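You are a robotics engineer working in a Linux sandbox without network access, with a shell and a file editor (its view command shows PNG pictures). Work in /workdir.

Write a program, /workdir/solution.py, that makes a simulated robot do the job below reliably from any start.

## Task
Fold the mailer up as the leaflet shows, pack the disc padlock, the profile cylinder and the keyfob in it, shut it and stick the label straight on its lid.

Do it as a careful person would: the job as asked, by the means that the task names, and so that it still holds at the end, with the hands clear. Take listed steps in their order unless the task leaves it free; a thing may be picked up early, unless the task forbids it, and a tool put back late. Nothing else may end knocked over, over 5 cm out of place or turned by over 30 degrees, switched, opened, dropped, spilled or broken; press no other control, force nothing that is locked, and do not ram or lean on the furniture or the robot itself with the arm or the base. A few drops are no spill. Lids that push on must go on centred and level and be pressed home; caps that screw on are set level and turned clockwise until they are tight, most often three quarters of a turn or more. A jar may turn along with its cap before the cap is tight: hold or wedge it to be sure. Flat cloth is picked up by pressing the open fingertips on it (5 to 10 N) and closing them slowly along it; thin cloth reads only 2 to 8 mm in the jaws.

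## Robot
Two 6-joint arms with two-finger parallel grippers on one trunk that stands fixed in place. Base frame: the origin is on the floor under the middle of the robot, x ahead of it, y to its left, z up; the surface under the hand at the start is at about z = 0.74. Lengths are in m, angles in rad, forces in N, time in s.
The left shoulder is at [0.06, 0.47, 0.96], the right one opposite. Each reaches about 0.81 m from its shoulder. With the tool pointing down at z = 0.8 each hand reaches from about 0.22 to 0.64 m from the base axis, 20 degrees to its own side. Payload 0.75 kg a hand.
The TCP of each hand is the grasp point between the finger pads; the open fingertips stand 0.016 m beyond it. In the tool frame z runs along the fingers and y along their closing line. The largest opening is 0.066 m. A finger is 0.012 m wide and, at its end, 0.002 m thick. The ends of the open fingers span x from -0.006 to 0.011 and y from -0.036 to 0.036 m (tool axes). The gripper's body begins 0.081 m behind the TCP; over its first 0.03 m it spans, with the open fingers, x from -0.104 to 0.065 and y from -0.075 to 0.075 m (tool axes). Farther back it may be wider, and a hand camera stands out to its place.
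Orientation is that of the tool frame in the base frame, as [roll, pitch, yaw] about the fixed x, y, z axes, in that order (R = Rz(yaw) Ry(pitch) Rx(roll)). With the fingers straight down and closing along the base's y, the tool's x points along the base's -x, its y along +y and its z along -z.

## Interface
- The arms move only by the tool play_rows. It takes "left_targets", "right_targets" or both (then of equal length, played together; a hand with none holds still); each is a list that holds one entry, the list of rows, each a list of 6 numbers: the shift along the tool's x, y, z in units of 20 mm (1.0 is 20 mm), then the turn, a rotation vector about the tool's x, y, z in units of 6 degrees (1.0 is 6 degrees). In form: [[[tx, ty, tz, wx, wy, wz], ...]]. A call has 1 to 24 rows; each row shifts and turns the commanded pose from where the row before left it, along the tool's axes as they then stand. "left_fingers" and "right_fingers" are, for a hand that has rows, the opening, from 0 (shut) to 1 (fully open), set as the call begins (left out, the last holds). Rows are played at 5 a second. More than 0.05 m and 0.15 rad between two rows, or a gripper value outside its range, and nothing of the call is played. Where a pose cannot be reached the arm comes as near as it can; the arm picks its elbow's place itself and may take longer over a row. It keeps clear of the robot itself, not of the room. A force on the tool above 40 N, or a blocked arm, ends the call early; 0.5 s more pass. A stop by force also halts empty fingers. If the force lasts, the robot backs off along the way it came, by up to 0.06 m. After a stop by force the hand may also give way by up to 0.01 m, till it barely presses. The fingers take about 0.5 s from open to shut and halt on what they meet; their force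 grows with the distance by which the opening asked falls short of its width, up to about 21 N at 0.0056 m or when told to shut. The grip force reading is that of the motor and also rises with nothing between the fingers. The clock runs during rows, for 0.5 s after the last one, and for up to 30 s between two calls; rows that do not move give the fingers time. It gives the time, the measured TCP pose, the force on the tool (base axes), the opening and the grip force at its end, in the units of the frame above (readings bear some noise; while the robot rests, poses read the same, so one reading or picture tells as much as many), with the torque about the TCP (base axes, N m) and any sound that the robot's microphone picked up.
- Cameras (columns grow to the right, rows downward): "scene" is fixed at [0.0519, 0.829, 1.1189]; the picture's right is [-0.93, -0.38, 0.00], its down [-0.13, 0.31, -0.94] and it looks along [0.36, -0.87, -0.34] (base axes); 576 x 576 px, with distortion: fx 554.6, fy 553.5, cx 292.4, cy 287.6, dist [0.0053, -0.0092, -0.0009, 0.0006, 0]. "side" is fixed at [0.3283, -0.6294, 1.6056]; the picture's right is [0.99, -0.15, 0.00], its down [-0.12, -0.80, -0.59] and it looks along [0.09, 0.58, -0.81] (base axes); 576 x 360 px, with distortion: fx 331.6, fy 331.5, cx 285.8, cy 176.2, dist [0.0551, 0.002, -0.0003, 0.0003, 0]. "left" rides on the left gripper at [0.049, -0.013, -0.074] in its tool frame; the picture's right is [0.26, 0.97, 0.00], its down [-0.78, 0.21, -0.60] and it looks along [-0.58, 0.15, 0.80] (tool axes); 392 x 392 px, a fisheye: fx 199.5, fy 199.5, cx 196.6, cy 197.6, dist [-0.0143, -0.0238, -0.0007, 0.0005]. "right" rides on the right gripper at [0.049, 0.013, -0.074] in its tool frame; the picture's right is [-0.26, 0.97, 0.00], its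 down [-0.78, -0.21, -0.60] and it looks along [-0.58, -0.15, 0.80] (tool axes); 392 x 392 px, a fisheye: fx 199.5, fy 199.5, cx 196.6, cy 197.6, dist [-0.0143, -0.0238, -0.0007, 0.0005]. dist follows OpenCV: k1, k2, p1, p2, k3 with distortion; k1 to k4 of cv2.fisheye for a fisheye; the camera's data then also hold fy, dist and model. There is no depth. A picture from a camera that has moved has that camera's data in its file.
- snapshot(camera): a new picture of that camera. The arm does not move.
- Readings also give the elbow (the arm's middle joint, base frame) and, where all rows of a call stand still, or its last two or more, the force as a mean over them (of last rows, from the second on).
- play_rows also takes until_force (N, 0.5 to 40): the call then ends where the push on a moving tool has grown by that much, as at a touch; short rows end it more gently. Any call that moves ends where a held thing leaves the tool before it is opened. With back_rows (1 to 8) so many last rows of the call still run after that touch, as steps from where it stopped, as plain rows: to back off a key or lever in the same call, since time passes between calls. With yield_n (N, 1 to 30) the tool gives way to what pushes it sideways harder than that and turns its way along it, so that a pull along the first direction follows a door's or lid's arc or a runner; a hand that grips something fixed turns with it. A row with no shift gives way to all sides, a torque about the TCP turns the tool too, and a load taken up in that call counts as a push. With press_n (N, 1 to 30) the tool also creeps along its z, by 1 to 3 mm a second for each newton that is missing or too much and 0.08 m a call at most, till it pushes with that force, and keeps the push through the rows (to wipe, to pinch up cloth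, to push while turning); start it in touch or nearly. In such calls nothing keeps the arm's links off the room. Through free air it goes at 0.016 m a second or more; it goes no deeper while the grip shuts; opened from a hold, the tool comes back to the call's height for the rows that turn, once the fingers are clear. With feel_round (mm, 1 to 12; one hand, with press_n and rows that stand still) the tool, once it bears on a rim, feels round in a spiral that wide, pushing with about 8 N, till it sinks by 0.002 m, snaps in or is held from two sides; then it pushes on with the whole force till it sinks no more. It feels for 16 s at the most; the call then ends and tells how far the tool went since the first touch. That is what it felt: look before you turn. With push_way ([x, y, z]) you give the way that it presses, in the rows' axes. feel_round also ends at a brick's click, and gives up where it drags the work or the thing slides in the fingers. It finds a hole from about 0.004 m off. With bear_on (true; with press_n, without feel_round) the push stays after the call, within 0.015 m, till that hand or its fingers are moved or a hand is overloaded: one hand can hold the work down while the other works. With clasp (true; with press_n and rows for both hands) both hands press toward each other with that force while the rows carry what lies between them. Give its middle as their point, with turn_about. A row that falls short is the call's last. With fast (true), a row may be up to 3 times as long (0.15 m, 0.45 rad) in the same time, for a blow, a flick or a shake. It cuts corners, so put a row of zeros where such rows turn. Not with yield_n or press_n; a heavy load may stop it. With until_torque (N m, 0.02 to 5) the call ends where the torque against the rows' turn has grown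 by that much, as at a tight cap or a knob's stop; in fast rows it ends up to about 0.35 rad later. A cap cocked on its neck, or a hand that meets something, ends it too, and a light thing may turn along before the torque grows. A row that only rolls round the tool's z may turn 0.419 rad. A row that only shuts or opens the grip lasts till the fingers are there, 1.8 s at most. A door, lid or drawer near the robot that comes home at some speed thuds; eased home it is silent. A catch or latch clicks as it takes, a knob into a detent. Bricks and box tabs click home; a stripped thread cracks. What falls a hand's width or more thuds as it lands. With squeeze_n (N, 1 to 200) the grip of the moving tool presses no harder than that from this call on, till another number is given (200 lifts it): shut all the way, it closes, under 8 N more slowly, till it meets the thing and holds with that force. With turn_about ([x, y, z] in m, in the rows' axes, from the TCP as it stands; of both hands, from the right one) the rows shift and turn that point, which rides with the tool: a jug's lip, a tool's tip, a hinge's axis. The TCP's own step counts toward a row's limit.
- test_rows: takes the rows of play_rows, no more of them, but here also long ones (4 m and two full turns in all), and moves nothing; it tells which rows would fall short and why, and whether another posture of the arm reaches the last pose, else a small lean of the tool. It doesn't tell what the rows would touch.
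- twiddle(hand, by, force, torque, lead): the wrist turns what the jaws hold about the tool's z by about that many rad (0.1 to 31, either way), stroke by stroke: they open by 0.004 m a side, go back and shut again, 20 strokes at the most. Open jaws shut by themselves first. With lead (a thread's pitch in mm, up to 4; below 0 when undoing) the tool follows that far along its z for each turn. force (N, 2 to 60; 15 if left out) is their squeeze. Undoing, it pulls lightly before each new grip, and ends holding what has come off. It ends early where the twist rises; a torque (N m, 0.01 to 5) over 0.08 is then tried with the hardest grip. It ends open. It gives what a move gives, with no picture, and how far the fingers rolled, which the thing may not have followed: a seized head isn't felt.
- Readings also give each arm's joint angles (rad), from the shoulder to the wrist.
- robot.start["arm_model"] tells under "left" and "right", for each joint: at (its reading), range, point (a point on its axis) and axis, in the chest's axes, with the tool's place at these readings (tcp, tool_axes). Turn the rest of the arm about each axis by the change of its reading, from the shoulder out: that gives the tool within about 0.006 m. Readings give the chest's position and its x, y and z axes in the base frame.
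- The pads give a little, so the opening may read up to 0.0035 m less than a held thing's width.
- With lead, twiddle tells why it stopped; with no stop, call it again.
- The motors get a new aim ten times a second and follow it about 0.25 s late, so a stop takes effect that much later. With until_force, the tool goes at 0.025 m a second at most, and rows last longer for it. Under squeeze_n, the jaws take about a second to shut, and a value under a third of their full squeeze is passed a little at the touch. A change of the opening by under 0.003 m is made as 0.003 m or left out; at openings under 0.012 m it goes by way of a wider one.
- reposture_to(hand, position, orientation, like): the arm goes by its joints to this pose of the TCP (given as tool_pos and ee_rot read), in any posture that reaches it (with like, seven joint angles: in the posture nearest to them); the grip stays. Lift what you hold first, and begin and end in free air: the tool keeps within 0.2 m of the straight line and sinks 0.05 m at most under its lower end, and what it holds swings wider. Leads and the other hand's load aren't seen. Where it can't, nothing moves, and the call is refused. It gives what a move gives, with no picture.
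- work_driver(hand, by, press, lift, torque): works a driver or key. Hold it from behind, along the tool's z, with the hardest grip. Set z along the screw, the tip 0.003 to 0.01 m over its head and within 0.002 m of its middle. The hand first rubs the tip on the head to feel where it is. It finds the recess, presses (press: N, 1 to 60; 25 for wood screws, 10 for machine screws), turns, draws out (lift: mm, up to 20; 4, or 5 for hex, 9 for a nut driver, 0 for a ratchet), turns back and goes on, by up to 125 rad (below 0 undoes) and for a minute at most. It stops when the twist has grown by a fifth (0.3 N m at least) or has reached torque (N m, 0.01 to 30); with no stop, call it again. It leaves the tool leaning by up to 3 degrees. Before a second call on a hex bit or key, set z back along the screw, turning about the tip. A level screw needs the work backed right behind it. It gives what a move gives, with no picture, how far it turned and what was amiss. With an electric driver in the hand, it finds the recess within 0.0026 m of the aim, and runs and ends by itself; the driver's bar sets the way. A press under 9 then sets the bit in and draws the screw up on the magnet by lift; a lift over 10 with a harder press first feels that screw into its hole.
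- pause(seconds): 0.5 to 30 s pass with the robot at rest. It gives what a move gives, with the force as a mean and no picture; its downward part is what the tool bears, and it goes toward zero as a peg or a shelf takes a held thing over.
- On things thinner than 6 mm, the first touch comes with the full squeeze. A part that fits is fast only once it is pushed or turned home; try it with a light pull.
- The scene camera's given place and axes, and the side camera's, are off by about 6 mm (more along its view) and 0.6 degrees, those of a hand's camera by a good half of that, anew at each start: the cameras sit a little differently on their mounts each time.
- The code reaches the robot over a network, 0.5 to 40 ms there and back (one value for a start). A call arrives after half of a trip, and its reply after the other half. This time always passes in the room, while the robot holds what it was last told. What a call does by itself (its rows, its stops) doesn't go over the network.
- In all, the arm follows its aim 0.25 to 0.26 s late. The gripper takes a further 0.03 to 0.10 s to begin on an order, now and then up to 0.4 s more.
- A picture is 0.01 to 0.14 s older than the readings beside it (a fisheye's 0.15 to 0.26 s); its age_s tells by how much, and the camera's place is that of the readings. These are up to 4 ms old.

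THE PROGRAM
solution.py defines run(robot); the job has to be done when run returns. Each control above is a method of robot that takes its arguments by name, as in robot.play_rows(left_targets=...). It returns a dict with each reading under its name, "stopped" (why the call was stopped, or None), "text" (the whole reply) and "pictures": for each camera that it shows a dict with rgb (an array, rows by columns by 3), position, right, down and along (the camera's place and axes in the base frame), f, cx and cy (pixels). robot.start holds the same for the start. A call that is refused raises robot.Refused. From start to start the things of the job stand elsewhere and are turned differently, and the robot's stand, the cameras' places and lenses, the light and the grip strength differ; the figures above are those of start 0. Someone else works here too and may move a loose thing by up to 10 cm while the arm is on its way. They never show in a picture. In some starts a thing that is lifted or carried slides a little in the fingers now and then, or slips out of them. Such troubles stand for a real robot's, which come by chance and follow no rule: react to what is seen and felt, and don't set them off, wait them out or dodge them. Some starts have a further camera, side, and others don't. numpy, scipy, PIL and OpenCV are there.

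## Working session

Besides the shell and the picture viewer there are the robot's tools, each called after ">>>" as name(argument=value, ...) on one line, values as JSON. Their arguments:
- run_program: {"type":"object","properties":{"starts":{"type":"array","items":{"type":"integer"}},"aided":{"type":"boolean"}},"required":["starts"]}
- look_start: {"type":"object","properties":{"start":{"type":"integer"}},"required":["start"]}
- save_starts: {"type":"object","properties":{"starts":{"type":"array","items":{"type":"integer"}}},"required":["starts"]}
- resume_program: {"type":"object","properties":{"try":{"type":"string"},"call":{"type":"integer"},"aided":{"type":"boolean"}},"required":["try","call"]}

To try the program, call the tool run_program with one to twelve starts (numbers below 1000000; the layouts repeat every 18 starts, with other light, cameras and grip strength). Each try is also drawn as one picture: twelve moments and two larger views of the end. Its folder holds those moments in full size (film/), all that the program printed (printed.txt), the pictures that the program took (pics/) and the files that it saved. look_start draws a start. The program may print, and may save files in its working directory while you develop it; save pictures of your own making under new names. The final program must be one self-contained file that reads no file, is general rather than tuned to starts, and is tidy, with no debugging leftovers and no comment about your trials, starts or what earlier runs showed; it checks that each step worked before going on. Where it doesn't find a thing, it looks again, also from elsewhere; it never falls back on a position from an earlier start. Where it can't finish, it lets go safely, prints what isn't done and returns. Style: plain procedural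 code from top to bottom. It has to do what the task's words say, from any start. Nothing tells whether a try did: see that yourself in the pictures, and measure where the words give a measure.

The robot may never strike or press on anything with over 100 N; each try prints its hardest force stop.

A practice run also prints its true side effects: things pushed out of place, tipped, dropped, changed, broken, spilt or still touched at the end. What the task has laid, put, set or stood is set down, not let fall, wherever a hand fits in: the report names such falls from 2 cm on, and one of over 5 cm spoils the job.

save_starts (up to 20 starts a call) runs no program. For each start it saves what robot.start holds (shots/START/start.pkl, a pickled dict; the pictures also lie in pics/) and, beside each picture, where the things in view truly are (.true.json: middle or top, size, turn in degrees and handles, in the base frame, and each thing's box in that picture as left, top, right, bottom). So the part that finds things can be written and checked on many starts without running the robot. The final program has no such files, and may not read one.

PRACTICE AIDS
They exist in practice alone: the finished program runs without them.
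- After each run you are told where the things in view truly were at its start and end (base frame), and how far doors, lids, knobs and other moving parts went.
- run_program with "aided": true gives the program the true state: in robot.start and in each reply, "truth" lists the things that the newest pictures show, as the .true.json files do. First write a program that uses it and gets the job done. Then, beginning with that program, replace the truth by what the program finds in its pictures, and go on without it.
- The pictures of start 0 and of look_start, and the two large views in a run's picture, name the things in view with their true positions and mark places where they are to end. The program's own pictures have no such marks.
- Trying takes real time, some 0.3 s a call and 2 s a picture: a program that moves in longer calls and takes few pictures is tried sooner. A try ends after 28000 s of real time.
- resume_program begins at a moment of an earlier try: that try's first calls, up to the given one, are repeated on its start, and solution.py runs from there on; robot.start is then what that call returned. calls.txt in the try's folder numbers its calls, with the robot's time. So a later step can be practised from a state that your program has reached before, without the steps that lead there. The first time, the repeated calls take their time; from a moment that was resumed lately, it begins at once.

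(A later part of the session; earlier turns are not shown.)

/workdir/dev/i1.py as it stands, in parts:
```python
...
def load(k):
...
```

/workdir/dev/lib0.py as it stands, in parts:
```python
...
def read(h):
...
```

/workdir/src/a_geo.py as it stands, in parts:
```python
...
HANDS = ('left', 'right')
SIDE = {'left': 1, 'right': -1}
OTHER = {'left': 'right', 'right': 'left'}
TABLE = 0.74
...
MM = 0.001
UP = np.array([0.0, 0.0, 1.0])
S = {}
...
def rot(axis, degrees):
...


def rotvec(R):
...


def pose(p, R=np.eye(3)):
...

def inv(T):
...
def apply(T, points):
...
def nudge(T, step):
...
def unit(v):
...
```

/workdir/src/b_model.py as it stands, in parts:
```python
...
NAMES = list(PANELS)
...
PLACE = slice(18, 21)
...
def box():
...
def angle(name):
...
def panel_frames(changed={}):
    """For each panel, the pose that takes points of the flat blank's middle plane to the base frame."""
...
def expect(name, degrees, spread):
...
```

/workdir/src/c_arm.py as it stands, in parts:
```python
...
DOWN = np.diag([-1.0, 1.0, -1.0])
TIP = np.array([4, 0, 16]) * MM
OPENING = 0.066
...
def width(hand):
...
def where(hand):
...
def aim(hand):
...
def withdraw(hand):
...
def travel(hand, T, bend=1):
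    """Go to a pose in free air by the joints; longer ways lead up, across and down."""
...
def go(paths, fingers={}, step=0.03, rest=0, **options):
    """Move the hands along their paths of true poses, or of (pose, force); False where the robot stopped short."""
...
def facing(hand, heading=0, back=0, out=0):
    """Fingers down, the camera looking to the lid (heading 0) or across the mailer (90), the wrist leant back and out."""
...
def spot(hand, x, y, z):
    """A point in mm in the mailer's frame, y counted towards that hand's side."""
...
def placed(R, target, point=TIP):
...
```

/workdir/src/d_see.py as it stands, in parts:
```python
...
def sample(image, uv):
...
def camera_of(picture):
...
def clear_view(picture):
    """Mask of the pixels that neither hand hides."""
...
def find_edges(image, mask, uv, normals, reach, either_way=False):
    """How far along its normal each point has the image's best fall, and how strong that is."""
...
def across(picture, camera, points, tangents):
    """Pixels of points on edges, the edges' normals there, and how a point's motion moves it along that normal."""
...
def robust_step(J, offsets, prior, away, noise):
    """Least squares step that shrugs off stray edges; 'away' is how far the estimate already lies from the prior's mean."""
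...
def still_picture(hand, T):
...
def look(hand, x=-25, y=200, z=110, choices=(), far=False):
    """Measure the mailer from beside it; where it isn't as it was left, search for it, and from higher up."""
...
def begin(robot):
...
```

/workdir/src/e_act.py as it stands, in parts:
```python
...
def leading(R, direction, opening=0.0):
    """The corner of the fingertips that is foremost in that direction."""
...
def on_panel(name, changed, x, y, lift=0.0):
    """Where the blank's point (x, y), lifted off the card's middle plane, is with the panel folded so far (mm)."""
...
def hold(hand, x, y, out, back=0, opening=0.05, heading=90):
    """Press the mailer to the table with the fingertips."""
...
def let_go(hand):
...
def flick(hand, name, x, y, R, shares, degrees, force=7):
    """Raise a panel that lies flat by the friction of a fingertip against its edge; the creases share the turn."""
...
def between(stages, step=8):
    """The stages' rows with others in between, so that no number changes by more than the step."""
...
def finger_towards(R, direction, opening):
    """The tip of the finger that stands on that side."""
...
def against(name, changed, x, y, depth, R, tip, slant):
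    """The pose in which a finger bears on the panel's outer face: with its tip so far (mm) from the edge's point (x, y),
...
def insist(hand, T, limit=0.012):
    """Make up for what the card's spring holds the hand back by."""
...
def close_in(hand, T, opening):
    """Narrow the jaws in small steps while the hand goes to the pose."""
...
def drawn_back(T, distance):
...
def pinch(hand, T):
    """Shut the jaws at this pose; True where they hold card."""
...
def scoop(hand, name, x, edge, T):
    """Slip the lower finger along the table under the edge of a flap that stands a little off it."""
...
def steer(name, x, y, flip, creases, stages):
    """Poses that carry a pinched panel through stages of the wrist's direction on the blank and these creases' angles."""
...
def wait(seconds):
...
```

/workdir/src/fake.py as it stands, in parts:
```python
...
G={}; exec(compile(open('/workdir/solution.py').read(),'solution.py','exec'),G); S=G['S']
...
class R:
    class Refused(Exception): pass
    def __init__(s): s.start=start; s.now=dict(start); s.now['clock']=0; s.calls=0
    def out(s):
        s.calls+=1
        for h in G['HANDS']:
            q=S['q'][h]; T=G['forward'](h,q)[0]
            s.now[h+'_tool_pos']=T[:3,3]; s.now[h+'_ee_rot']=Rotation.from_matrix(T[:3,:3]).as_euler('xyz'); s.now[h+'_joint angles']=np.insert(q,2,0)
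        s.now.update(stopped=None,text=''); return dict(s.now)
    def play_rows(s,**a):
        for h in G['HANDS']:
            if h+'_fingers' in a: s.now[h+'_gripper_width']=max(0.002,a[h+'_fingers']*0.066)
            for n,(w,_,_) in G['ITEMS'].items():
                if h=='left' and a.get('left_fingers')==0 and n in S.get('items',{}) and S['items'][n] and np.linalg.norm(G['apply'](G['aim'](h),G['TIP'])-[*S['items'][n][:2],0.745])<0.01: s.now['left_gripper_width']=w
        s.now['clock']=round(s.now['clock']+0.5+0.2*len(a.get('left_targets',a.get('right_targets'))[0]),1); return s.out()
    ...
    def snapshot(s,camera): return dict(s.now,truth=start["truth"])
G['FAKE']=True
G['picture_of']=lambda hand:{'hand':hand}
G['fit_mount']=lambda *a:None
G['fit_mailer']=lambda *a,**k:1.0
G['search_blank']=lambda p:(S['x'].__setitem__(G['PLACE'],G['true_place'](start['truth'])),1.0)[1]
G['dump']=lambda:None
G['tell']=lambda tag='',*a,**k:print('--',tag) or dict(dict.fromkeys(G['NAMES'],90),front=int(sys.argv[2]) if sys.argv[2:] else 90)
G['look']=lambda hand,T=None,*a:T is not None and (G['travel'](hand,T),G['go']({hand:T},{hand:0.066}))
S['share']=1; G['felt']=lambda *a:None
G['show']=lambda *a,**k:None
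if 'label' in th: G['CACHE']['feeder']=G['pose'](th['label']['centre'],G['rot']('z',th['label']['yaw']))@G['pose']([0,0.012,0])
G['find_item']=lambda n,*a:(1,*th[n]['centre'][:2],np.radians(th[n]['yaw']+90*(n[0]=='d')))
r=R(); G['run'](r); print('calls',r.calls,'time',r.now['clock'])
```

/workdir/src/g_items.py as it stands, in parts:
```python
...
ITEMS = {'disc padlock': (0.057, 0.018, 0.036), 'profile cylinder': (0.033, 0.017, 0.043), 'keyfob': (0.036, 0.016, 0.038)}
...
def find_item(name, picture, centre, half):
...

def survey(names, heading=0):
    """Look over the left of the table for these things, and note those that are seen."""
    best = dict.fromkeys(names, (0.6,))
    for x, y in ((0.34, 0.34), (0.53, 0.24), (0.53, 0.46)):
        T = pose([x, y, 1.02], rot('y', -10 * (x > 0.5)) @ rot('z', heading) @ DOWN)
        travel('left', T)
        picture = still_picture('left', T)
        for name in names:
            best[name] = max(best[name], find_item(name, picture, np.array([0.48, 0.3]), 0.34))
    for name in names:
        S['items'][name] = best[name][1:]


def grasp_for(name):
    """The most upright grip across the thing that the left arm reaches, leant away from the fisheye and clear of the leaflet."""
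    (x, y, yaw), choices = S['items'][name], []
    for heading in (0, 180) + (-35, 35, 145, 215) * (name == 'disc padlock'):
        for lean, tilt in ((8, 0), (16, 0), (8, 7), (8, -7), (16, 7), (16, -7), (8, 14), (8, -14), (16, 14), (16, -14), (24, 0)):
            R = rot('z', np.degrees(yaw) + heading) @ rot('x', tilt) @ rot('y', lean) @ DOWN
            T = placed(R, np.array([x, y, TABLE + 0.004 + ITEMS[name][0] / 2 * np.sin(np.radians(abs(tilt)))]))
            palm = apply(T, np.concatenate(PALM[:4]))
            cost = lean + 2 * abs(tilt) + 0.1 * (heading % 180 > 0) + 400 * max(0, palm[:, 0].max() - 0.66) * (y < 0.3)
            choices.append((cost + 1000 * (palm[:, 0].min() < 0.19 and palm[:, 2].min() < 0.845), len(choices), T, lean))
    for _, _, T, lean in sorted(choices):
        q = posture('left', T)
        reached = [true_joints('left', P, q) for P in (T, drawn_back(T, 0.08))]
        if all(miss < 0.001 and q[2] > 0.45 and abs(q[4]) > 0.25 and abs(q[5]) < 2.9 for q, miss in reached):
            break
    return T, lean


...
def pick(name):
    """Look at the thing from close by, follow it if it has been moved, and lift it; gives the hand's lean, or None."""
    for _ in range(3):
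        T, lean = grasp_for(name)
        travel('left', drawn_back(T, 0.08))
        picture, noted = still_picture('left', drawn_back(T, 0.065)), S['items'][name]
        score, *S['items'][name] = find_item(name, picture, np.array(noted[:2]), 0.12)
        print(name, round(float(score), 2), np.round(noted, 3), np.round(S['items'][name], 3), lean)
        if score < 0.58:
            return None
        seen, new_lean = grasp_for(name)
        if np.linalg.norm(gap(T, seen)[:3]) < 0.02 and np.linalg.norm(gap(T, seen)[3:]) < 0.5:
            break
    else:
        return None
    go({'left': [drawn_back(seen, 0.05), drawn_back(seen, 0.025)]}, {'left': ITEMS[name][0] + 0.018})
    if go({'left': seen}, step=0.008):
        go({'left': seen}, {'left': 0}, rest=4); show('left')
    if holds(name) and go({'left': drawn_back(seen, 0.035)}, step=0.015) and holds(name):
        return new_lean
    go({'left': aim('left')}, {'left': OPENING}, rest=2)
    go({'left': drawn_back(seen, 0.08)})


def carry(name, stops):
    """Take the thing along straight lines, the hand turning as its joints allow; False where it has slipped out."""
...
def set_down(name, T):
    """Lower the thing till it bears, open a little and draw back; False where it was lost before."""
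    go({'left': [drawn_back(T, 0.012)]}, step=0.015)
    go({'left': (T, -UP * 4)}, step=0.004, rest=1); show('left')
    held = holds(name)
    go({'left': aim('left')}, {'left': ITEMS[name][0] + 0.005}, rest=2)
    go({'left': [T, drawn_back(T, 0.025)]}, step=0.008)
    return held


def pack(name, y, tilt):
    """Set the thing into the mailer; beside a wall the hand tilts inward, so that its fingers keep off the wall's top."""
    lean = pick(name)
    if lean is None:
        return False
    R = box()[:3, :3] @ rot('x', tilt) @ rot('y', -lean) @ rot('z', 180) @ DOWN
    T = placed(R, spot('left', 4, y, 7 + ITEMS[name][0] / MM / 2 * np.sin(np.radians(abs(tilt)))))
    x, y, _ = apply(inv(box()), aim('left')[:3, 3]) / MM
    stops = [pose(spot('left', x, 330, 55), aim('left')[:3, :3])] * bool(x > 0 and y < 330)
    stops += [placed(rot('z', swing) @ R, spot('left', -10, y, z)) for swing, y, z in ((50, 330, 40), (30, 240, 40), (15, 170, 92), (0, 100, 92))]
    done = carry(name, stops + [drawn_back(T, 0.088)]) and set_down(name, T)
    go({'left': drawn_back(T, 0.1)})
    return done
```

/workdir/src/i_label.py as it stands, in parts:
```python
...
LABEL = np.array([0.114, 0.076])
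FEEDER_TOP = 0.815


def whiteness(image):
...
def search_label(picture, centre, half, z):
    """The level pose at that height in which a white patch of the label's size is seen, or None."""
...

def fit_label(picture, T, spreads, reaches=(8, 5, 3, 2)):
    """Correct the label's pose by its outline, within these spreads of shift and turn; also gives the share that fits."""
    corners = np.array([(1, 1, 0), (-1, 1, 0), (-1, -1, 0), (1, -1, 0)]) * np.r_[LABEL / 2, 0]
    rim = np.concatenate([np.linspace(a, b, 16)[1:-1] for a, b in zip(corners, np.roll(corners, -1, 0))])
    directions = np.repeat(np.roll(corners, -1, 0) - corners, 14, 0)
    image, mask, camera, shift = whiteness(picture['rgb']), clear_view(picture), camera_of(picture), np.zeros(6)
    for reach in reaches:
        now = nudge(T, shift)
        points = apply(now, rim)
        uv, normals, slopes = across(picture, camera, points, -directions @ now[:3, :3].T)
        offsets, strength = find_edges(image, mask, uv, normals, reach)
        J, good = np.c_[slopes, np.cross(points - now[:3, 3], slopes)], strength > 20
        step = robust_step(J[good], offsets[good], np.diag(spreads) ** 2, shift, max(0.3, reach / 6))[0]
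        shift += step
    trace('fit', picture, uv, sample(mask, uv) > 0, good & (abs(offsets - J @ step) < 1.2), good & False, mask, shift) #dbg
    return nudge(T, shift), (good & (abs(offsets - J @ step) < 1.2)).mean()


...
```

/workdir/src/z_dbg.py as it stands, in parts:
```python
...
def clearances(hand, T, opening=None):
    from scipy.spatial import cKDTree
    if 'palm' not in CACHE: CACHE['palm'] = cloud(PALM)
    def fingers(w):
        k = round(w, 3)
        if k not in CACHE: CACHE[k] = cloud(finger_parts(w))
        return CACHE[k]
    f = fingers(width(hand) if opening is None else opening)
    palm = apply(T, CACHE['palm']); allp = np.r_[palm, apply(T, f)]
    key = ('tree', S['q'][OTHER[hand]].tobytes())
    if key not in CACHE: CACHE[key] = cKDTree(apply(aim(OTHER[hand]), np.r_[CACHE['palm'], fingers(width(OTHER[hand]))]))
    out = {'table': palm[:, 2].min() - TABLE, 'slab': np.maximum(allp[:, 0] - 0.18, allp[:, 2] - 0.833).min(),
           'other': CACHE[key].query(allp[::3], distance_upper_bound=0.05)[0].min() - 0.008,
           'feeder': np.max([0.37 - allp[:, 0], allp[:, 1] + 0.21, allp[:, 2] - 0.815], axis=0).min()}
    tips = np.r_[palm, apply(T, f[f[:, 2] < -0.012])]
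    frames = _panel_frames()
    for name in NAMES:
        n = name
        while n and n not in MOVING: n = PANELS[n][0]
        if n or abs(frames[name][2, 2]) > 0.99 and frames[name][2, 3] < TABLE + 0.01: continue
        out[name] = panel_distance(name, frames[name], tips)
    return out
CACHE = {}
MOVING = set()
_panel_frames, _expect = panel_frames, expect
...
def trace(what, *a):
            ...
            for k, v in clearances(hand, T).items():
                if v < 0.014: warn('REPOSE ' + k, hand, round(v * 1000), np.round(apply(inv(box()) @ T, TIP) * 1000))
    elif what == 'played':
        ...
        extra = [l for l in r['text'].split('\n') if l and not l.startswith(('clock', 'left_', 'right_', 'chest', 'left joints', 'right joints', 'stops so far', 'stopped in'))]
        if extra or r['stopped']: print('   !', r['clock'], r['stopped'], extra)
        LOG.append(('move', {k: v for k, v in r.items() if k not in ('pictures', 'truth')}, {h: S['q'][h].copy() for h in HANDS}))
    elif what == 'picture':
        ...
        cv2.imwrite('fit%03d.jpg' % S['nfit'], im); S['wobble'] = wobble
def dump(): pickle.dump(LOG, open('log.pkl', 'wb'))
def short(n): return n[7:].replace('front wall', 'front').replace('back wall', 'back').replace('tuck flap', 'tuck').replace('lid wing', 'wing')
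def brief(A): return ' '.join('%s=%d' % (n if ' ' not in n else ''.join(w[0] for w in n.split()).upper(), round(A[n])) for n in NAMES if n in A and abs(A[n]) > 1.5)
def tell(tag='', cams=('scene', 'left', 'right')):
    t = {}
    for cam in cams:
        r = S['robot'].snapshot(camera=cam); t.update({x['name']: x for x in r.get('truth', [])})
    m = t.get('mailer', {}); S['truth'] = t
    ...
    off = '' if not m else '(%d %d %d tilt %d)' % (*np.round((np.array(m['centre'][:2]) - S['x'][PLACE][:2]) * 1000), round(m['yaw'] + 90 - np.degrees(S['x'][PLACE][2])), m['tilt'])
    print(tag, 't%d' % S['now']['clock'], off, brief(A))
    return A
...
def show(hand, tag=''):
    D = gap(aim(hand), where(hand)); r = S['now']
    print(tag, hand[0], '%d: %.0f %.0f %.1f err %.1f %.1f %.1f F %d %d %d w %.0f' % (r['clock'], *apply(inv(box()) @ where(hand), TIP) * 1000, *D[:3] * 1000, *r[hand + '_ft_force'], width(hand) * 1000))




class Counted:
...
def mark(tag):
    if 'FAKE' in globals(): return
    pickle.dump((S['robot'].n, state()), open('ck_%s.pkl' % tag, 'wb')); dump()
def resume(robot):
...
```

```bash
cd /workdir/src && cat > f_fold.py <<'E'


# ---------------------------------------------------------------- folding the tray

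def take_card(hand, T, bend=1, opening=0.04):
    """Come along the fingers astride the card and pinch it; backs off where they shut on nothing."""
    travel(hand, drawn_back(T, 0.07), bend)
    go({hand: drawn_back(T, 0.04)}, {hand: opening})
    go({hand: T})
    if pinch(hand, T):
        return True
    release(hand, opening)
    return False


def release(hand, opening=0.03):
    T = aim(hand)
    go({hand: T})
    go({hand: T}, {hand: opening}, rest=1)
    go({hand: drawn_back(T, 0.07)})


def take_flap(name, x, edge, T, held_at):
    """Flick a flap on the left off the table and pinch it, while the right hand holds the blank down."""
    hold('right', *held_at)
    flick('left', name, x, edge, facing('left', 0, 0, 16), {name: 1}, 80)
    scoop('left', name, x, edge, T)
    if pinch('left', T):
        return True
    release('left', OPENING)
    let_go('right')
    return False


def raise_back_wall(hand):
    """Lead the lid by its wing far over the base, so that the back wall springs back to upright."""
    grip = ('left wing', 195, 125, 1, ('back', 'lid', 'left wing'))
    if angle('back') < 15:
        path = steer(*grip, [(88, 0, 0, 50), (88, 40, 0, 35), (88, 88, 0, 15), (88, 44, 0, 25)])
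        if not take_flap('left wing', 200, 150.6, path[0], (155, 65, 35)):
            return
        let_go('right')
        hold('right', -20, 60, 30)
        go({hand: path})
        let_go('right')
        start = (88, 44, 0, 25)
    else:
        start = (88, *map(angle, grip[4]))
        if not take_card(hand, steer(*grip, [start])[0], -1):
            return
    hold('right', -15, 168, 40)
    go({hand: steer(*grip, [start, (88, 90, 0, 10), (88, 130, 0, -12), (88, 153, 0, -28)])})
    wait(25)
    tell('top') #dbg
    go({hand: steer(*grip, [(88, 153, 0, -28), (88, 130, 3, -12), (88, 98, 18, 0), (88, 88, 8, 5)])})
    release(hand, 0.04)
    let_go('right')
    for name, degrees in (('back', 82), ('lid', 7), ('left wing', 4), ('left back ear', -8), ('right back ear', -8)):
        expect(name, degrees, 4)


def raise_front_wall(hand):
    """Lead the front wall by its ear far over the base."""
    grip = ('left front ear', -106, 130, -1, ('front', 'left front ear'))
    if angle('front') < 25:
        path = steer(*grip, [(90, 0, 50), (110, 40, 30), (130, 80, 0)])
        if not take_flap('left front ear', -95, 158.4, path[0], (-22, 22, 24, 0, 0, 170)):
            return
        go({hand: path[:-1]})
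        let_go('right')
    elif not take_card(hand, steer(*grip, [(130, *map(angle, grip[4]))])[0], -1):
        return
    hold('right', -15, 178, 40)
    path = steer(*grip, [(130, 92, -10), (120, 110, -30), (110, 130, -40), (100, 150, -40)])
    go({hand: steer(*grip, [(130, 80, 0), (130, 92, -10)])[:-1] + path})
    insist(hand, path[-1])
    wait(25)
    tell('top') #dbg
    go({hand: path[::-1]})
    release(hand, 0.04)
    let_go('right')
    for name, degrees in (('front', 84), ('left front ear', -6), ('right front ear', -6)):
        expect(name, degrees, 4)


def grip_front(hand, degrees):
    """Pinch the front wall from above and press the mailer to the table by it."""
    R = facing(hand, 90, 0, 35)
    found, held = (placed(R, on_panel('front', {'front': a}, -108, SIDE[hand] * 50)) for a in (angle('front'), degrees))
    if not take_card(hand, found):
        return False
    go({hand: [held, (held, -UP * 14)]})
    return True


def grip_side(hand):
    """Pinch the back ear, or the wall that is rolled over it, pull the back wall upright and press the mailer down."""
    name = hand + ' back ear'
    degrees = angle('back') if angle(hand + ' outer wall') > 80 else 85
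    frames = [panel_frames({'back': a, name: 90})[name] for a in np.linspace(angle('back'), degrees, 4)]
    upright = placed(facing(hand, 180, 26, -3), apply(frames[-1], np.array([106, SIDE[hand] * 138, 0]) * MM))
    path = [frame @ inv(frames[-1]) @ upright for frame in frames]
    if not take_card(hand, path[0]):
        return False
    go({hand: path[1:]})
    go({hand: (path[-1], -UP * 12)})
    expect('back', degrees, 2)
    return True


def fold_back_ear(hand):
    name, path = hand + ' back ear', []
    for degrees, z, heading, back, out in between([(-33, 32, 90, 7, 56), (35, 30, 75, 20, 55), (80, 26, 60, 34, 46),
                                                   (120, 22, 45, 42, 33), (163, 18, 45, 42, 32)], 12):
        R = facing(hand, heading, back, out)
        push = panel_frames({name: degrees})[name][:3, 2]
        path.append(placed(R, on_panel(name, {name: degrees}, 61.5 + z, SIDE[hand] * 146, -1.5), leading(R, push)))
    hold(OTHER[hand], -15, 170, 42)
    travel(hand, nudge(drawn_back(path[0], 0.07), UP * 0.04), -1)
    go({hand: [drawn_back(path[0], 0.03), path[0]]}, {hand: 0})
    go({hand: path})
    insist(hand, path[-1])
    wait(2)
    go({hand: [path[-2], path[-3], drawn_back(path[-3], 0.11)]})
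    let_go(OTHER[hand])
    expect(name, 90, 6)


def fold_front_ear(hand):
    name, R = hand + ' front ear', facing(hand, 0, 5, 12)
    path = [placed(R, on_panel(name, {'front': 85, name: degrees}, -118, SIDE[hand] * 138, -12) - UP * 0.008)
            for degrees, in between([(-25,), (172,)], 12)]
    if not grip_front(OTHER[hand], 85):
        return
    travel(hand, nudge(path[0], UP * 0.07))
    go({hand: nudge(path[0], UP * 0.03)}, {hand: 0})
    go({hand: path})
    wait(2)
    go({hand: path[::-1][:8] + [nudge(path[-9], UP * 0.06)]})
    release(OTHER[hand])
    expect(name, 90, 6)


def side_panels(hand):
    return [hand + name for name in (' outer wall', ' wall top', ' inner wall')]


def start_side(hand):
    """Tip the tray to get under the flat side wall, and bend that up so that it stays off the table."""
    s, holder, chain = SIDE[hand], OTHER[hand], side_panels(hand)
    if not grip_front(holder, 88):
        return
    held = aim(holder)
    go({holder: nudge(held, UP * 0.02 + box()[:3, 0] * 0.004)}, step=0.008)
    path = steer(chain[2], -38, s * 222, -s, chain, [(s * 95, 0, 25, 25), (s * 100, 45, 15, 15), (s * 105, 85, 8, 8)])
    scoop(hand, chain[2], -38, 243, path[0])
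    go({holder: [held, (held, -UP * 14)]}, step=0.005)
    go({hand: path[0]})
    if pinch(hand, path[0]):
        go({hand: path + path[::-1][:7]})
        for name, degrees in zip(chain, (40, 4, 8)):
            expect(name, degrees, 6)
    release(hand, 0.04)
    release(holder)


def roll_side(hand):
    """Push the side wall up and over the ears with one finger, till the jaws stand astride it, and lock it."""
    s, holder, (outer, top, inner) = SIDE[hand], OTHER[hand], side_panels(hand)
    if not grip_side(holder):
        return
    path, opening = [], 0.048
    for a, b, heading, out in between([(27, 10, 135, 22), (52, 20, 145, 20), (70, 60, 165, 14), (84, 85, 180, 6), (91, 95, 180, 0)]):
        R = facing(hand, heading, 0, out)
        tip = finger_towards(R, -s * box()[:3, 1], opening + 0.002)
        path.append(against(inner, {outer: a, top: b / 2, inner: b / 2}, -28, s * 243, 30, R, tip, 23))
    ready = nudge(path[0], s * box()[:3, 1] * 0.006)
    travel(hand, nudge(ready, UP * 0.08 + s * box()[:3, 1] * 0.02))
    go({hand: ready}, {hand: opening})
    go({hand: path})
    tell('level') #dbg
    if angle(holder + ' outer wall') < 80:
        go({holder: (panel_frames({'back': 89})['back'] @ inv(panel_frames()['back']) @ aim(holder), -UP * 12)})
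        expect('back', 89, 2)
    outside = finger_towards(R, s * box()[:3, 1], opening)
    go({hand: [placed(R, spot(hand, -28, 106, z), outside) for z in (42, 28)]}, step=0.012)
    spread = 0 if lock_side(hand) else 4
    for name, degrees in zip(side_panels(hand) + [hand + ' front ear', hand + ' back ear'], (90, 80, 100, 90, 90)):
        expect(name, degrees, spread)
    release(hand, 0.028)
    release(holder)


def lock_side(hand):
    """Squeeze the rolled wall so that its tabs cross the floor, then drag them down; True once both have clicked home."""
    clicks = 0
    for height in (15, 11, 19):
        T = placed(facing(hand, 180, 0, 0), spot(hand, -28, 100, height))
        close_in(hand, T, 0.028)
        go({hand: [T, nudge(T, UP * 0.003), nudge(T, UP * 0.007)]}, {hand: 0}, rest=5)
        show(hand) #dbg
        if width(hand) < 0.013:
            T = where(hand)
            go({hand: T}, {hand: 0}, rest=2, squeeze_n=6)
            for depth in range(4, 21, 4):
                go({hand: (nudge(T, -UP * depth * MM), -UP * 8)}, rest=1)
                clicks += S['now']['text'].count('click')
                if clicks >= 2:
                    break
        go({hand: where(hand)}, {hand: max(0.022, width(hand) + 0.006)}, squeeze_n=200)
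        if clicks >= 2:
            return True
    return False


def fold(step, hand, name, least, seen_from=-25):
    """Do a folding step and look at it from both sides, again and again till the panel stands at that angle at least."""
    choices = [{name: degrees} for degrees in (0, 20, 40, 60)]
    if step is roll_side:
        choices = [dict(zip(side_panels(hand), degrees)) for degrees in ((40, 4, 8), (50, 25, 25), (55, 50, 50), (70, 60, 70))]
    for _ in range(4):
        step(hand)
        look(hand, seen_from, choices=choices)
        look(OTHER[hand], seen_from)
        check(name) #dbg
        if angle(name) >= least:
            return True
    return False
E
python3 - <<'E'
s=open('g_items.py').read()
s=s[:s.index('def survey(')]+'''def survey(names, heading=0):
    """Look over the left of the table for these things; notes x, y and yaw of each, or None."""
    best = dict.fromkeys(names, (0.6,))
    for x, y in ((0.34, 0.34), (0.53, 0.26), (0.53, 0.46)):
        T = pose([x, y, 1.03], rot('y', -10 * (x > 0.5)) @ rot('z', heading) @ DOWN)
        travel('left', T)
        picture = still_picture('left', T)
        for name in names:
            best[name] = max(best[name], find_item(name, picture, np.array([0.48, 0.3]), 0.34))
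    for name in names:
        S['items'][name] = best[name][1:] or None
    trace('survey', best) #dbg


'''+s[s.index('def grasp_for('):s.index('def pack(')]+'''def in_the_way(name):
    x, y, _ = S['items'][name]
    return y < max(0.31, 0.46 - 0.7 * max(0, x - 0.42))


def in_mailer(name):
    x, y, _ = apply(inv(box()), [*S['items'][name][:2], TABLE])
    return abs(x) < 0.05 and abs(y) < 0.085


def park(name, lean):
    """Set the held thing down at the table's left, clear of the others."""
    others = np.array([place[:2] for other, place in S['items'].items() if place and other != name]).reshape(-1, 2)
    x, y = min(((x, 0.52) for x in np.arange(0.32, 0.62, 0.02)), key=lambda p: np.linalg.norm(p - aim('left')[:2, 3])
               + 20 * np.maximum(0, 0.1 - np.linalg.norm(others - p, axis=1)).sum())
    T = placed(rot('y', lean) @ DOWN, np.array([x, y, TABLE + 0.004]))
    done = carry(name, [drawn_back(T, 0.035)]) and set_down(name, T)
    go({'left': drawn_back(aim('left'), 0.06)})
    S['items'][name] = (x, y, 0.0)
    return done


def pack(name, lean):
    """Set the held thing into the mailer; beside a wall the hand tilts inward, so that its fingers keep off the wall's top."""
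    y, tilt = {'profile cylinder': (-57, -14), 'keyfob': (56, 14), 'disc padlock': (0, 0)}[name]
    R = box()[:3, :3] @ rot('x', tilt) @ rot('y', -lean) @ rot('z', 180) @ DOWN
    T = placed(R, spot('left', 4, y, 7 + ITEMS[name][0] / MM / 2 * np.sin(np.radians(abs(tilt)))))
    x, y, _ = apply(inv(box()), aim('left')[:3, 3]) / MM
    stops = [pose(spot('left', x, 330, 55), aim('left')[:3, :3])] * bool(x > 0 and y < 330)
    stops += [placed(rot('z', swing) @ R, spot('left', -10, y, z))
              for swing, y, z in ((50, 330, 40), (30, 240, 40), (15, 170, 92), (0, 100, 92))]
    if not carry(name, stops + [drawn_back(T, 0.088)]):
        return False
    set_down(name, T)
    go({'left': drawn_back(T, 0.1)})
    score, *S['items'][name] = find_item(name, still_picture('left', drawn_back(T, 0.11)), T[:2, 3], 0.04)
    trace('packed', name, score) #dbg
    return score > 0.5


def move_item(name, deliver, is_there):
    """Pick the thing up and deliver it; where it is missed or lost, look for it again."""
    for heading in (0, 40, -40, 0, 40):
        if S['items'][name]:
            if is_there(name):
                return True
            lean = pick(name)
            if lean is not None and deliver(name, lean) and is_there(name):
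                return True
        survey([name], heading)
    return False


def clear_room():
    """Move the things to pack out of the space that folding needs."""
    survey(list(ITEMS))
    order = sorted(ITEMS, key=lambda name: -(S['items'][name] or (0, 0))[1])
    return all(move_item(name, park, lambda name: not in_the_way(name)) for name in order)
'''
s=s.replace("        print(name, round(float(score), 2), np.round(noted, 3), np.round(S['items'][name], 3), lean)\n","        trace('pick', name, score, noted, lean) #dbg\n")
s=s.replace("rest=4); show('left')","rest=4)").replace("rest=1); show('left')","rest=1)")
open('g_items.py','w').write(s)
E
cat > h_shut.py <<'E'


# ---------------------------------------------------------------- shutting

def tuck_grip(hand, *stages):
    s = SIDE[hand]
    return steer('tuck', 295, s * 60, -s, ('lid', 'tuck'), [(s * 60, lid, tuck) for lid, tuck in stages])


def hold_tuck(hand, tuck):
    """Pinch the corner of the tuck flap, hold the lid upright by it and bend the flap so far."""
    path = tuck_grip(hand, (angle('lid'), angle('tuck')), (0, min(tuck, angle('tuck'))), (0, tuck))
    if not take_card(hand, path[0], -1, 0.055):
        return False
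    go({hand: path + [(path[-1], -UP * 5)]})
    expect('lid', 3, 3)
    expect('tuck', tuck * 0.93, 3)
    return True


def fold_wing(hand):
    name, path = hand + ' wing', []
    for degrees, back in between([(min(-20, angle(name) - 20), 0), (70, 10), (168, 42)], 12):
        R = facing(hand, 90, back, 62)
        push = panel_frames({'lid': 0, name: degrees})[name][:3, 2]
        path.append(placed(R, on_panel(name, {'lid': 0, name: degrees}, 196, SIDE[hand] * 137, -1.5), leading(R, push)))
    if not hold_tuck(OTHER[hand], 0):
        return
    travel(hand, drawn_back(path[0], 0.06), -1)
    go({hand: [drawn_back(path[0], 0.03), path[0]]}, {hand: 0})
    go({hand: path})
    insist(hand, path[-1], 0.008)
    wait(8)
    go({hand: path[::-1][:9] + [drawn_back(path[-9], 0.07)]})
    release(OTHER[hand], 0.04)
    expect(name, 96, 5)


def corner_grip(lid, tuck, opening):
    """The left hand's pose with one fingertip on the lid and one on the tuck flap, their crease between them."""
    frames, R = panel_frames({'lid': lid, 'tuck': tuck}), facing('left', 90, 0, 8)
    back, front = np.tan(np.radians([lid + angle('back') - 90, 270 - lid - tuck - angle('back')]))
    corner = apply(frames['tuck'], np.array([248.3, 0, 0]) * MM) + unit(-frames['lid'][:3, 2] - frames['tuck'][:3, 2]) * 0.0026
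    depth = opening / (back + front)
    return placed(R, corner - UP * depth + box()[:3, 0] * (depth * back - opening / 2))


def tuck_in(inward):
    """The right hand bends the tuck flap over; the left takes it over by the corner and steers it in behind the front wall."""
    if not hold_tuck('right', 98):
        return
    look('left', 0, 190, 215)
    check('tuck') #dbg
    start, ahead = corner_grip(angle('lid'), 98, 0.046), box()[:3, 0]
    travel('left', nudge(start, UP * 0.05 + ahead * 0.004))
    go({'left': [nudge(start, UP * 0.02 + ahead * 0.004), nudge(start, ahead * 0.004)]}, {'left': 0.062})
    go({'left': start}, {'left': 0.046}, rest=1)
    release('right', 0.009)
    go({'right': nudge(aim('right'), UP * 0.08)})
    go({'left': [(nudge(corner_grip(lid, 112, 0.046), ahead * inward * share), -UP * 4)
                 for lid, share in between([(12, 0), (25, 0.3), (38, 1), (54, 1)], 4)]}, step=0.008)
    tell('entering') #dbg
    go({'left': [(nudge(corner_grip(lid, tuck, 0.046), ahead * inward), -UP * 4)
                 for lid, tuck in between([(54, 112), (64, 112), (72, 108)], 3)]}, step=0.005)
    tell('entered') #dbg
    go({'left': aim('left')}, {'left': 0.06}, rest=1)
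    go({'left': nudge(aim('left'), UP * 0.07)})
    expect('lid', 73, 3)
    expect('tuck', 102, 3)


def press_lid(x, y, force, opening):
    T = placed(facing('left', 0, 0, 0), spot('left', x, y, 68))
    go({'left': nudge(T, UP * 0.012)}, {'left': opening})
    go({'left': [T, (T, -UP * force)]}, step=0.004, rest=1)
    go({'left': [T, nudge(T, UP * 0.012)]})


def shut_lid():
    sprung = [{'lid': lid, 'tuck': tuck} for lid in (0, 15, 30, 40, 50, 60) for tuck in (20, 45, 65)]
    for inward in (0.005, 0.008, 0.003, 0.011):
        tuck_in(inward)
        look('left', -40, 170, 190, sprung)
        check('lid') #dbg
        if angle('lid') > 64 and angle('tuck') > 85:
            T = placed(facing('left', 0, 0, 0), spot('left', -35, 0, 115))
            travel('left', T)
            press_lid(-35, 0, 14, OPENING)
            go({'left': T})
            expect('lid', 91, 2)
            expect('tuck', 89, 0)
            look('left', 0, 170, 130, sprung)
            check('lid') #dbg
            if angle('lid') > 87:
                return True
        else:
            look('right', -40, 170, 190)
    return False
E
python3 - <<'E'
s=open('i_label.py').read()
s=s[:s.index('def fit_label(')]+'''def label_rim(bends):
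    """Points round the label and the outline's direction there, with it hanging by these bends at each quarter of its length."""
    slopes = np.radians(np.cumsum(np.r_[0, bends]))
    spine = np.cumsum(np.r_[[[-2, 0, 0]], np.c_[np.cos(slopes), np.zeros(4), -np.sin(slopes)]], 0) * LABEL[0] / 4
    corners = np.r_[spine + [0, LABEL[1] / 2, 0], spine[::-1] - [0, LABEL[1] / 2, 0]]
    sides = [np.linspace(a, b, int(np.linalg.norm(b - a) / 0.005) + 2) for a, b in zip(corners, np.roll(corners, -1, 0))]
    return np.concatenate([side[1:-1] for side in sides]), np.concatenate([np.diff(side[1:], axis=0) for side in sides]), spine


def fit_label(picture, T, spreads, bends=(0, 0, 0)):
    """Correct the label's pose by its outline, within these spreads of shift and turn; None where too little fits."""
    rim, directions, _ = label_rim(bends)
    image, mask, camera, shift = whiteness(picture['rgb']), clear_view(picture), camera_of(picture), np.zeros(6)
    for reach in (20, 12, 6, 3, 2):
        now = nudge(T, shift)
        points = apply(now, rim)
        uv, normals, slopes = across(picture, camera, points, directions @ now[:3, :3].T)
        offsets, strength = find_edges(image, mask, uv, normals, reach)
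        J, good = np.c_[slopes, np.cross(points - now[:3, 3], slopes)], strength > 20
        step = robust_step(J[good], offsets[good], np.diag(spreads) ** 2, shift, max(0.3, reach / 6))[0]
        shift += step
    fits = good & (abs(offsets - J @ step) < 1.2)
    trace('fit', picture, uv, sample(mask, uv) > 0, fits, good & False, mask, shift) #dbg
    trace('label', shift, fits.mean()) #dbg
    return nudge(T, shift) if fits.mean() > 0.45 else None


def find_label():
    """The label's pose on its feeder, or None."""
    for x, y in ((0.42, -0.32), (0.52, -0.25), (0.46, -0.44)):
        T = pose([x, y, 1.0], DOWN)
        travel('right', T)
        found = search_label(still_picture('right', T), np.array([0.52, -0.35]), 0.25, FEEDER_TOP)
        if found is not None:
            T = found @ pose([-0.045, 0, 0.06], DOWN)
            travel('right', T)
            found = fit_label(still_picture('right', T), found, [0.02, 0.02, 0.004, 0, 0, 0.1])
        if found is not None:
            return found


def take_label():
    """Pinch the label's overhanging end and peel it off the feeder."""
    L = find_label()
    if L is None:
        return False
    T = placed(L[:3, :3] @ rot('y', LABEL_PITCH) @ LABEL_GRIP[:3, :3], apply(L @ LABEL_GRIP, TIP))
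    travel('right', nudge(drawn_back(T, 0.04), UP * 0.02), -1)
    go({'right': drawn_back(T, 0.03)}, {'right': 0.03})
    go({'right': T}, step=0.01)
    go({'right': T}, {'right': 0}, rest=4)
    go({'right': [nudge(T, UP * z - L[:3, 0] * back) for back, z in ((0.005, 0.01), (0.02, 0.04), (0.03, 0.1))]}, step=0.01)
    return True


def line_up_label(goal):
    """Hang the label's free end just over its place; gives the hand's pose in the label's frame, or None where it isn't seen."""
    end, grip = label_rim(LABEL_DROOP)[2][-1], LABEL_GRIP
    hanging = placed(goal[:3, :3] @ rot('y', LABEL_PITCH), apply(goal, [LABEL[0] / 2, 0, 0.014]), end)
    go({'right': [nudge(hanging @ grip, UP * 0.025), hanging @ grip]})
    for x in (45, 60, 30, 45):
        picture = look('left', x, 25, 150)
        seen = fit_label(picture, where('right') @ inv(grip), [0.008, 0.008, 0.005, 0.04, 0.06, 0.08], LABEL_DROOP)
        if seen is not None:
            grip = inv(seen) @ where('right')
            go({'right': hanging @ grip}, step=0.004)
            if np.linalg.norm(apply(seen, end) - apply(hanging, end)) < 0.004:
                break
    return None if grip is LABEL_GRIP else grip


def stick_label():
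    """Set the free end down first, roll the label out, and press it on from there towards the fingers."""
    for _ in range(3):
        if not take_label():
            return False
        goal = box() @ pose([0.0016, -0.02, 0.069])
        grip = line_up_label(goal)
        if grip is not None:
            break
    else:
        return False
    tell_label('hover') #dbg
    goal, path = box() @ pose([0.0016, -0.02, 0.069]), []
    for share in np.linspace(1, -1.65, 12):
        end = label_rim(np.multiply(LABEL_DROOP, share))[2][-1]
        path.append(placed(goal[:3, :3] @ rot('y', LABEL_PITCH), apply(goal, [LABEL[0] / 2, 0, 0]), end) @ grip)
    go({'right': path}, step=0.005, rest=1)
    tell_label('laid') #dbg
    travel('left', placed(facing('left', 0, 0, 0), spot('left', 44, -20, 110)))
    for x in (44, 16):
        press_lid(x, -20, 8, 0.056)
    go({'right': aim('right')}, {'right': 0.008}, rest=2)
    go({'right': nudge(aim('right'), UP * 0.003 - goal[:3, 0] * 0.035)}, step=0.005)
    withdraw('right')
    for opening in (0.056, 0.018):
        for x in (44, 16, -13, -41):
            press_lid(x, -20, 8, opening)
    picture = look('left', 0, 60, 170)
    seen = fit_label(picture, box() @ pose([0.0016, -0.02, 0.069]), [0.008, 0.008, 0.001, 0.01, 0.02, 0.08])
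    tell_label('end') #dbg
    return seen is not None and abs(rotvec((inv(box()) @ seen)[:3, :3])[2]) < np.radians(5)
'''
s=s.replace('''FEEDER_TOP = 0.815
''','''LABEL_GRIP = placed(np.array([[0, 0, 1], [1, 0, 0], [0, 1, 0]]), np.array([0.01 - LABEL[0] / 2, 0, 0]))
LABEL_PITCH = 28
LABEL_DROOP = (8.5, 4, 1)
FEEDER_TOP = 0.815
''')
open('i_label.py','w').write(s)
E
cat > j_main.py <<'E'


# ---------------------------------------------------------------- the job

STEPS = [
    ('finding the blank', calibrate),
    ('clearing room to fold', clear_room),
    ('squaring the blank up', slide_to, 0.305, 0.05, (95, 135), 110),
    ('raising the back wall', fold, raise_back_wall, 'left', 'back', 74),
    ('sliding the blank forward', slide_to, 0.39, 0.085, (-25, 178), -25),
    ('folding the left back ear', fold, fold_back_ear, 'left', 'left back ear', 78),
    ('folding the right back ear', fold, fold_back_ear, 'right', 'right back ear', 78),
    ('raising the front wall', fold, raise_front_wall, 'left', 'front', 74),
    ('folding the left front ear', fold, fold_front_ear, 'left', 'left front ear', 78),
    ('folding the right front ear', fold, fold_front_ear, 'right', 'right front ear', 78),
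    ('lifting the left side', fold, start_side, 'left', 'left outer wall', 25),
    ('locking the left side', fold, roll_side, 'left', 'left outer wall', 85),
    ('lifting the right side', fold, start_side, 'right', 'right outer wall', 25),
    ('locking the right side', fold, roll_side, 'right', 'right outer wall', 85),
    ('packing the profile cylinder', move_item, 'profile cylinder', pack, in_mailer),
    ('packing the keyfob', move_item, 'keyfob', pack, in_mailer),
    ('packing the disc padlock', move_item, 'disc padlock', pack, in_mailer),
    ('folding the right wing', fold, fold_wing, 'right', 'right wing', 88),
    ('folding the left wing', fold, fold_wing, 'left', 'left wing', 88),
    ('shutting the lid', shut_lid),
    ('sticking the label on', stick_label),
]


def clear_hands():
    for hand in HANDS:
        go({hand: where(hand)}, {hand: min(OPENING, width(hand) + 0.02)}, rest=2, squeeze_n=200)
        withdraw(hand)


def run(robot):
    begin(robot)
    first = restore() #dbg
    for number, (what, step, *arguments) in enumerate(STEPS):
        if number < first: continue #dbg
        if number >= globals().get('LAST', 99): break #dbg
        mark(str(number)) #dbg
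        try:
            trouble = None if step(*arguments) else 'it did not work'
        except (RuntimeError, robot.Refused) as error:
            trouble = error
        if trouble:
            print('Stopped at %s: %s. Not done: %s.' % (what, trouble, ', '.join(later[0] for later in STEPS[number:])))
            break
    dump() #dbg
    clear_hands()
    summary() #dbg
E
cat > mk.sh <<'E'
#!/bin/bash
cd /workdir/src; cat a_geo.py b_model.py c_arm.py d_see.py z_dbg.py e_act.py f_fold.py g_items.py h_shut.py i_label.py j_main.py "$@" > ../solution.py
E
cat > rs.sh <<'E'
#!/bin/bash
# rs.sh RUN TAG [xN.py] : build a program that resumes from a checkpoint
cd /workdir/src; d=$(ls -d ../runs/$1*|head -1); ./mk.sh $3
echo "CK = '$(base64 -w0 $d/ck_$2.pkl)'; FIRST = '$2'" >> ../solution.py
python3 -c "import pickle;print('try','$(basename $d)','call',pickle.load(open('$d/ck_$2.pkl','rb'))[0])"
E
python3 - <<'E'
s=open('z_dbg.py').read()
s=s.replace("""np.max([0.37 - allp[:, 0], allp[:, 1] + 0.21, allp[:, 2] - 0.815], axis=0).min()}""","""feeder_distance(allp)}""")
s=s.replace("CACHE = {}\n","""def feeder_distance(p):
    p = apply(inv(CACHE['feeder']), p)
    a = np.maximum(abs(p - [0.026, 0, -0.04]) - [0.056, 0.052, 0.04], -1); b = np.maximum(abs(p - [0, 0, 0]) - [0.057, 0.038, 0.001], -1)
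    d = lambda a: (np.linalg.norm(np.maximum(a, 0), axis=1) + np.minimum(a.max(1), 0)).min()
    return min(d(a), d(b))
CACHE = {}
""")
s=s.replace("""        if extra or r['stopped']: print('   !', r['clock'], r['stopped'], extra)
""","""        extra = [l for l in extra if 'click' not in l]
        if extra or r['stopped']: (print if 'FAKE' in globals() or 'LOUD' in globals() else note)('   !', r['clock'], r['stopped'], extra)
""")
s=s.replace("""def dump():""","""    elif what == 'share':
        note('share', a[0], round(float(a[1]), 2), 'fit%03d' % S.get('nfit', 0), np.round(S['x'][PLACE], 3))
        if a[1] < 0.5: print('  poor', S['now']['clock'], a[0], round(float(a[1]), 2), 'fit%03d' % S.get('nfit', 0))
    elif what == 'folds':
        k = int(np.argmax(a[1])); note('folds', a[0][k], a[1][k])
        if a[1][k] > 60: print('  other folds', S['now']['clock'], a[0][k], a[1][k])
    elif what == 'survey': note('survey', {k: np.round(v, 3) for k, v in a[0].items()})
    elif what == 'pick': note('pick', a[0], round(float(a[1]), 2), np.round(a[2], 3), np.round(S['items'][a[0]], 3), a[3])
    elif what == 'packed': note('packed', a[0], round(float(a[1]), 2), np.round(apply(inv(box()), [*S['items'][a[0]][:2], TABLE]) * 1000))
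    elif what == 'label': note('label', np.round(a[0][:3] * 1000, 1), np.round(np.degrees(a[0][3:]), 1), round(float(a[1]), 2))
NOTES = []
def note(*a):
    NOTES.append('%5d ' % S['now']['clock'] + ' '.join(map(str, a)))
    if 'FAKE' not in globals(): open('notes.txt', 'w').write('\\n'.join(NOTES) + '\\n')
    if 'LOUD' in globals(): print(NOTES[-1])
def check(name):
    note('est', name, brief({n: angle(n) for n in NAMES})); tell('   ', ('scene', 'left', 'right'))
def tell_label(tag):
    if 'truth' not in S['robot'].start or 'FAKE' in globals(): return
    t = {x['name']: x for cam in ('scene', 'left') for x in S['robot'].snapshot(camera=cam).get('truth', [])}
    if 'label' in t and 'mailer' in t:
        B, x = pose(t['mailer']['centre'], rot('z', t['mailer']['yaw'] + 90)), t['label']
        note(tag, 'label', (apply(inv(B), x['centre']) * 1000).round(), x['yaw'] - t['mailer']['yaw'], x['foot_top_z'])
def summary():
    note('end'); print('time', S['now']['clock'], 'retries', [m for m in RETRY])
RETRY = []
def restore():
    if 'CK' not in globals():
        S['robot'] = Counted(S['robot']); return 0
    resume(S['robot']); return int(FIRST)
def dump():""")
s=s.replace("""    t = {}
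    for cam in cams:""","""    t = {}
    if 'truth' not in S['robot'].start: return
    for cam in cams:""")
s=s.replace("    print(tag, 't%d' % S['now']['clock'], off, brief(A))","    note('TRUE', tag, off, brief(A))")
s=s.replace("    print(tag, hand[0], '%d:","    note(tag, hand[0], '%d:")
s=s.replace("""    if 'FAKE' in globals(): return
    pickle""","""    note('== step', tag, STEPS[int(tag)][0] if tag.isdigit() else '')
    if 'FAKE' in globals(): return print('== step', tag)
    pickle""")
open('z_dbg.py','w').write(s)
s=open('fake.py').read()
s=s[:s.index("G['FAKE']=True")]+'''G['FAKE']=True
G['picture_of']=lambda hand:{'hand':hand}
G['fit_mount']=lambda *a:None
G['fit_mailer']=lambda *a,**k:1.0
G['search_mailer']=lambda *a:S['x'].__setitem__(G['PLACE'],G['true_place'](start['truth']))
G['search_folds']=G['dump']=G['tell']=G['show']=G['check']=lambda *a,**k:None
L=G['CACHE']['feeder']=G['pose'](th['label']['centre'],G['rot']('z',th['label']['yaw']+90))
G['search_label']=lambda *a:L
G['fit_label']=lambda p,T,*a:T
def find(n,p,centre,half):
    if half<0.1: return (1,*centre,0)
    return (1,*(S['items'].get(n) or (*th[n]['centre'][:2],np.radians(th[n]['yaw']+90*(n[0]=='d')))))
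G['find_item']=find
if sys.argv[2:]: G['LAST']=int(sys.argv[2])
r=R(); G['run'](r); print('calls',r.calls,'time',r.now['clock'])
'''
s=s.replace("s.now.update(stopped=None,text='')","s.now.update(stopped=None,text='click click' if s.sq==6 else '')").replace("s.calls=0","s.calls=0; s.sq=200").replace("    def play_rows(s,**a):\n","    def play_rows(s,**a):\n        s.sq=a.get('squeeze_n',s.sq)\n")
s=s.replace("np.linalg.norm(G['apply'](G['aim'](h),G['TIP'])-[*S['items'][n][:2],0.745])<0.01","np.linalg.norm(G['apply'](G['aim'](h),G['TIP'])-[*S['items'][n][:2],0.745])<0.015")
open('fake.py','w').write(s)
E
./mk.sh; time python3 fake.py 5 2>&1 | tail -80
```

```text
== step 0
== step 1
   52.2 NEAR LIMIT/JUMP left [357. 149.  28.] [0.18 1.16 0.58 0.28 1.35 1.73] [ 0.01  0.04 -0.01  0.   -0.04  0.  ]
== step 2
   72.9 CLOSE other left -2 [ 96. 129.   3.]
   72.9 CLOSE other right -6 [140. -89.   3.]
== step 3
== step 4
== step 5
== step 6
== step 7
   227.6 CLOSE table left 20 [-76. 129.  44.]
== step 8
   287.1 CLOSE lid left 6 [-29.  88.  53.]
   287.1 CLOSE tuck left 7 [-32.  80.  53.]
   287.1 CLOSE left wing left 1 [-27. 104.  53.]
== step 9
   307.9 CLOSE lid right 6 [-29. -88.  53.]
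   307.9 CLOSE tuck right 7 [-32. -80.  53.]
   307.9 CLOSE right wing right 5 [-27. -95.  53.]
== step 10
== step 11
   374.0 REPOSE tuck left 13 [-27.  99.  96.]
== step 12
   395.7 CLOSE tuck right 8 [ -38. -110.  119.]
== step 13
   408.7 CLOSE left outer wall left 2 [ 24. 100.  47.]
   408.7 CLOSE left wall top left 3 [ 24. 100.  47.]
   408.7 CLOSE left inner wall left 3 [ 24. 100.  47.]
   429.0 CLOSE left outer wall left 2 [ 24. 100.  47.]
   429.0 CLOSE left wall top left 3 [ 24. 100.  47.]
   429.0 CLOSE left inner wall left 3 [ 24. 100.  47.]
   431.0 REPOSE tuck right 13 [-27. -99.  96.]
== step 14
   446.8 CLOSE lid left 6 [  2. -54.  23.]
   446.8 CLOSE tuck left 8 [ -5. -42.  71.]
== step 15
   453.3 REPOSE other left 9 [-11. -31. 117.]
   453.3 REPOSE tuck left 10 [-11. -31. 117.]
   464.5 CLOSE tuck left 8 [-10. 123.  92.]
   464.5 CLOSE left wing left 2 [-10. 217.  57.]
   469.3 CLOSE lid left 6 [ 2. 53. 23.]
   473.4 CLOSE left wall top left 8 [ 4. 56. 11.]
   473.4 CLOSE left inner wall left 8 [ 4. 56. 11.]
== step 16
   475.6 REPOSE tuck left 9 [-11.  30. 117.]
   475.6 REPOSE other left 13 [ -9.  27. 162.]
   491.8 CLOSE lid left 7 [ 2.  0. 19.]
== step 17
   498.3 REPOSE other left 12 [-10.  -1. 130.]
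== step 18
== step 19
   581.7 CLOSE lid left 1 [-35.  -0.  68.]
   581.7 CLOSE tuck left 2 [-35.  -0.  68.]
== step 20
   594.4 CLOSE feeder right 2 [  22. -426.   80.]
   615.0 CLOSE slab right 1 [-77. -20.  94.]
   615.0 REPOSE slab right 1 [-77. -20.  94.]
   649.8 REPOSE other left 13 [-44. -16. 276.]
time 653.1 retries []
calls 779 time 653.1
real	0m16.261s
user	0m16.330s
sys	0m0.060s
```

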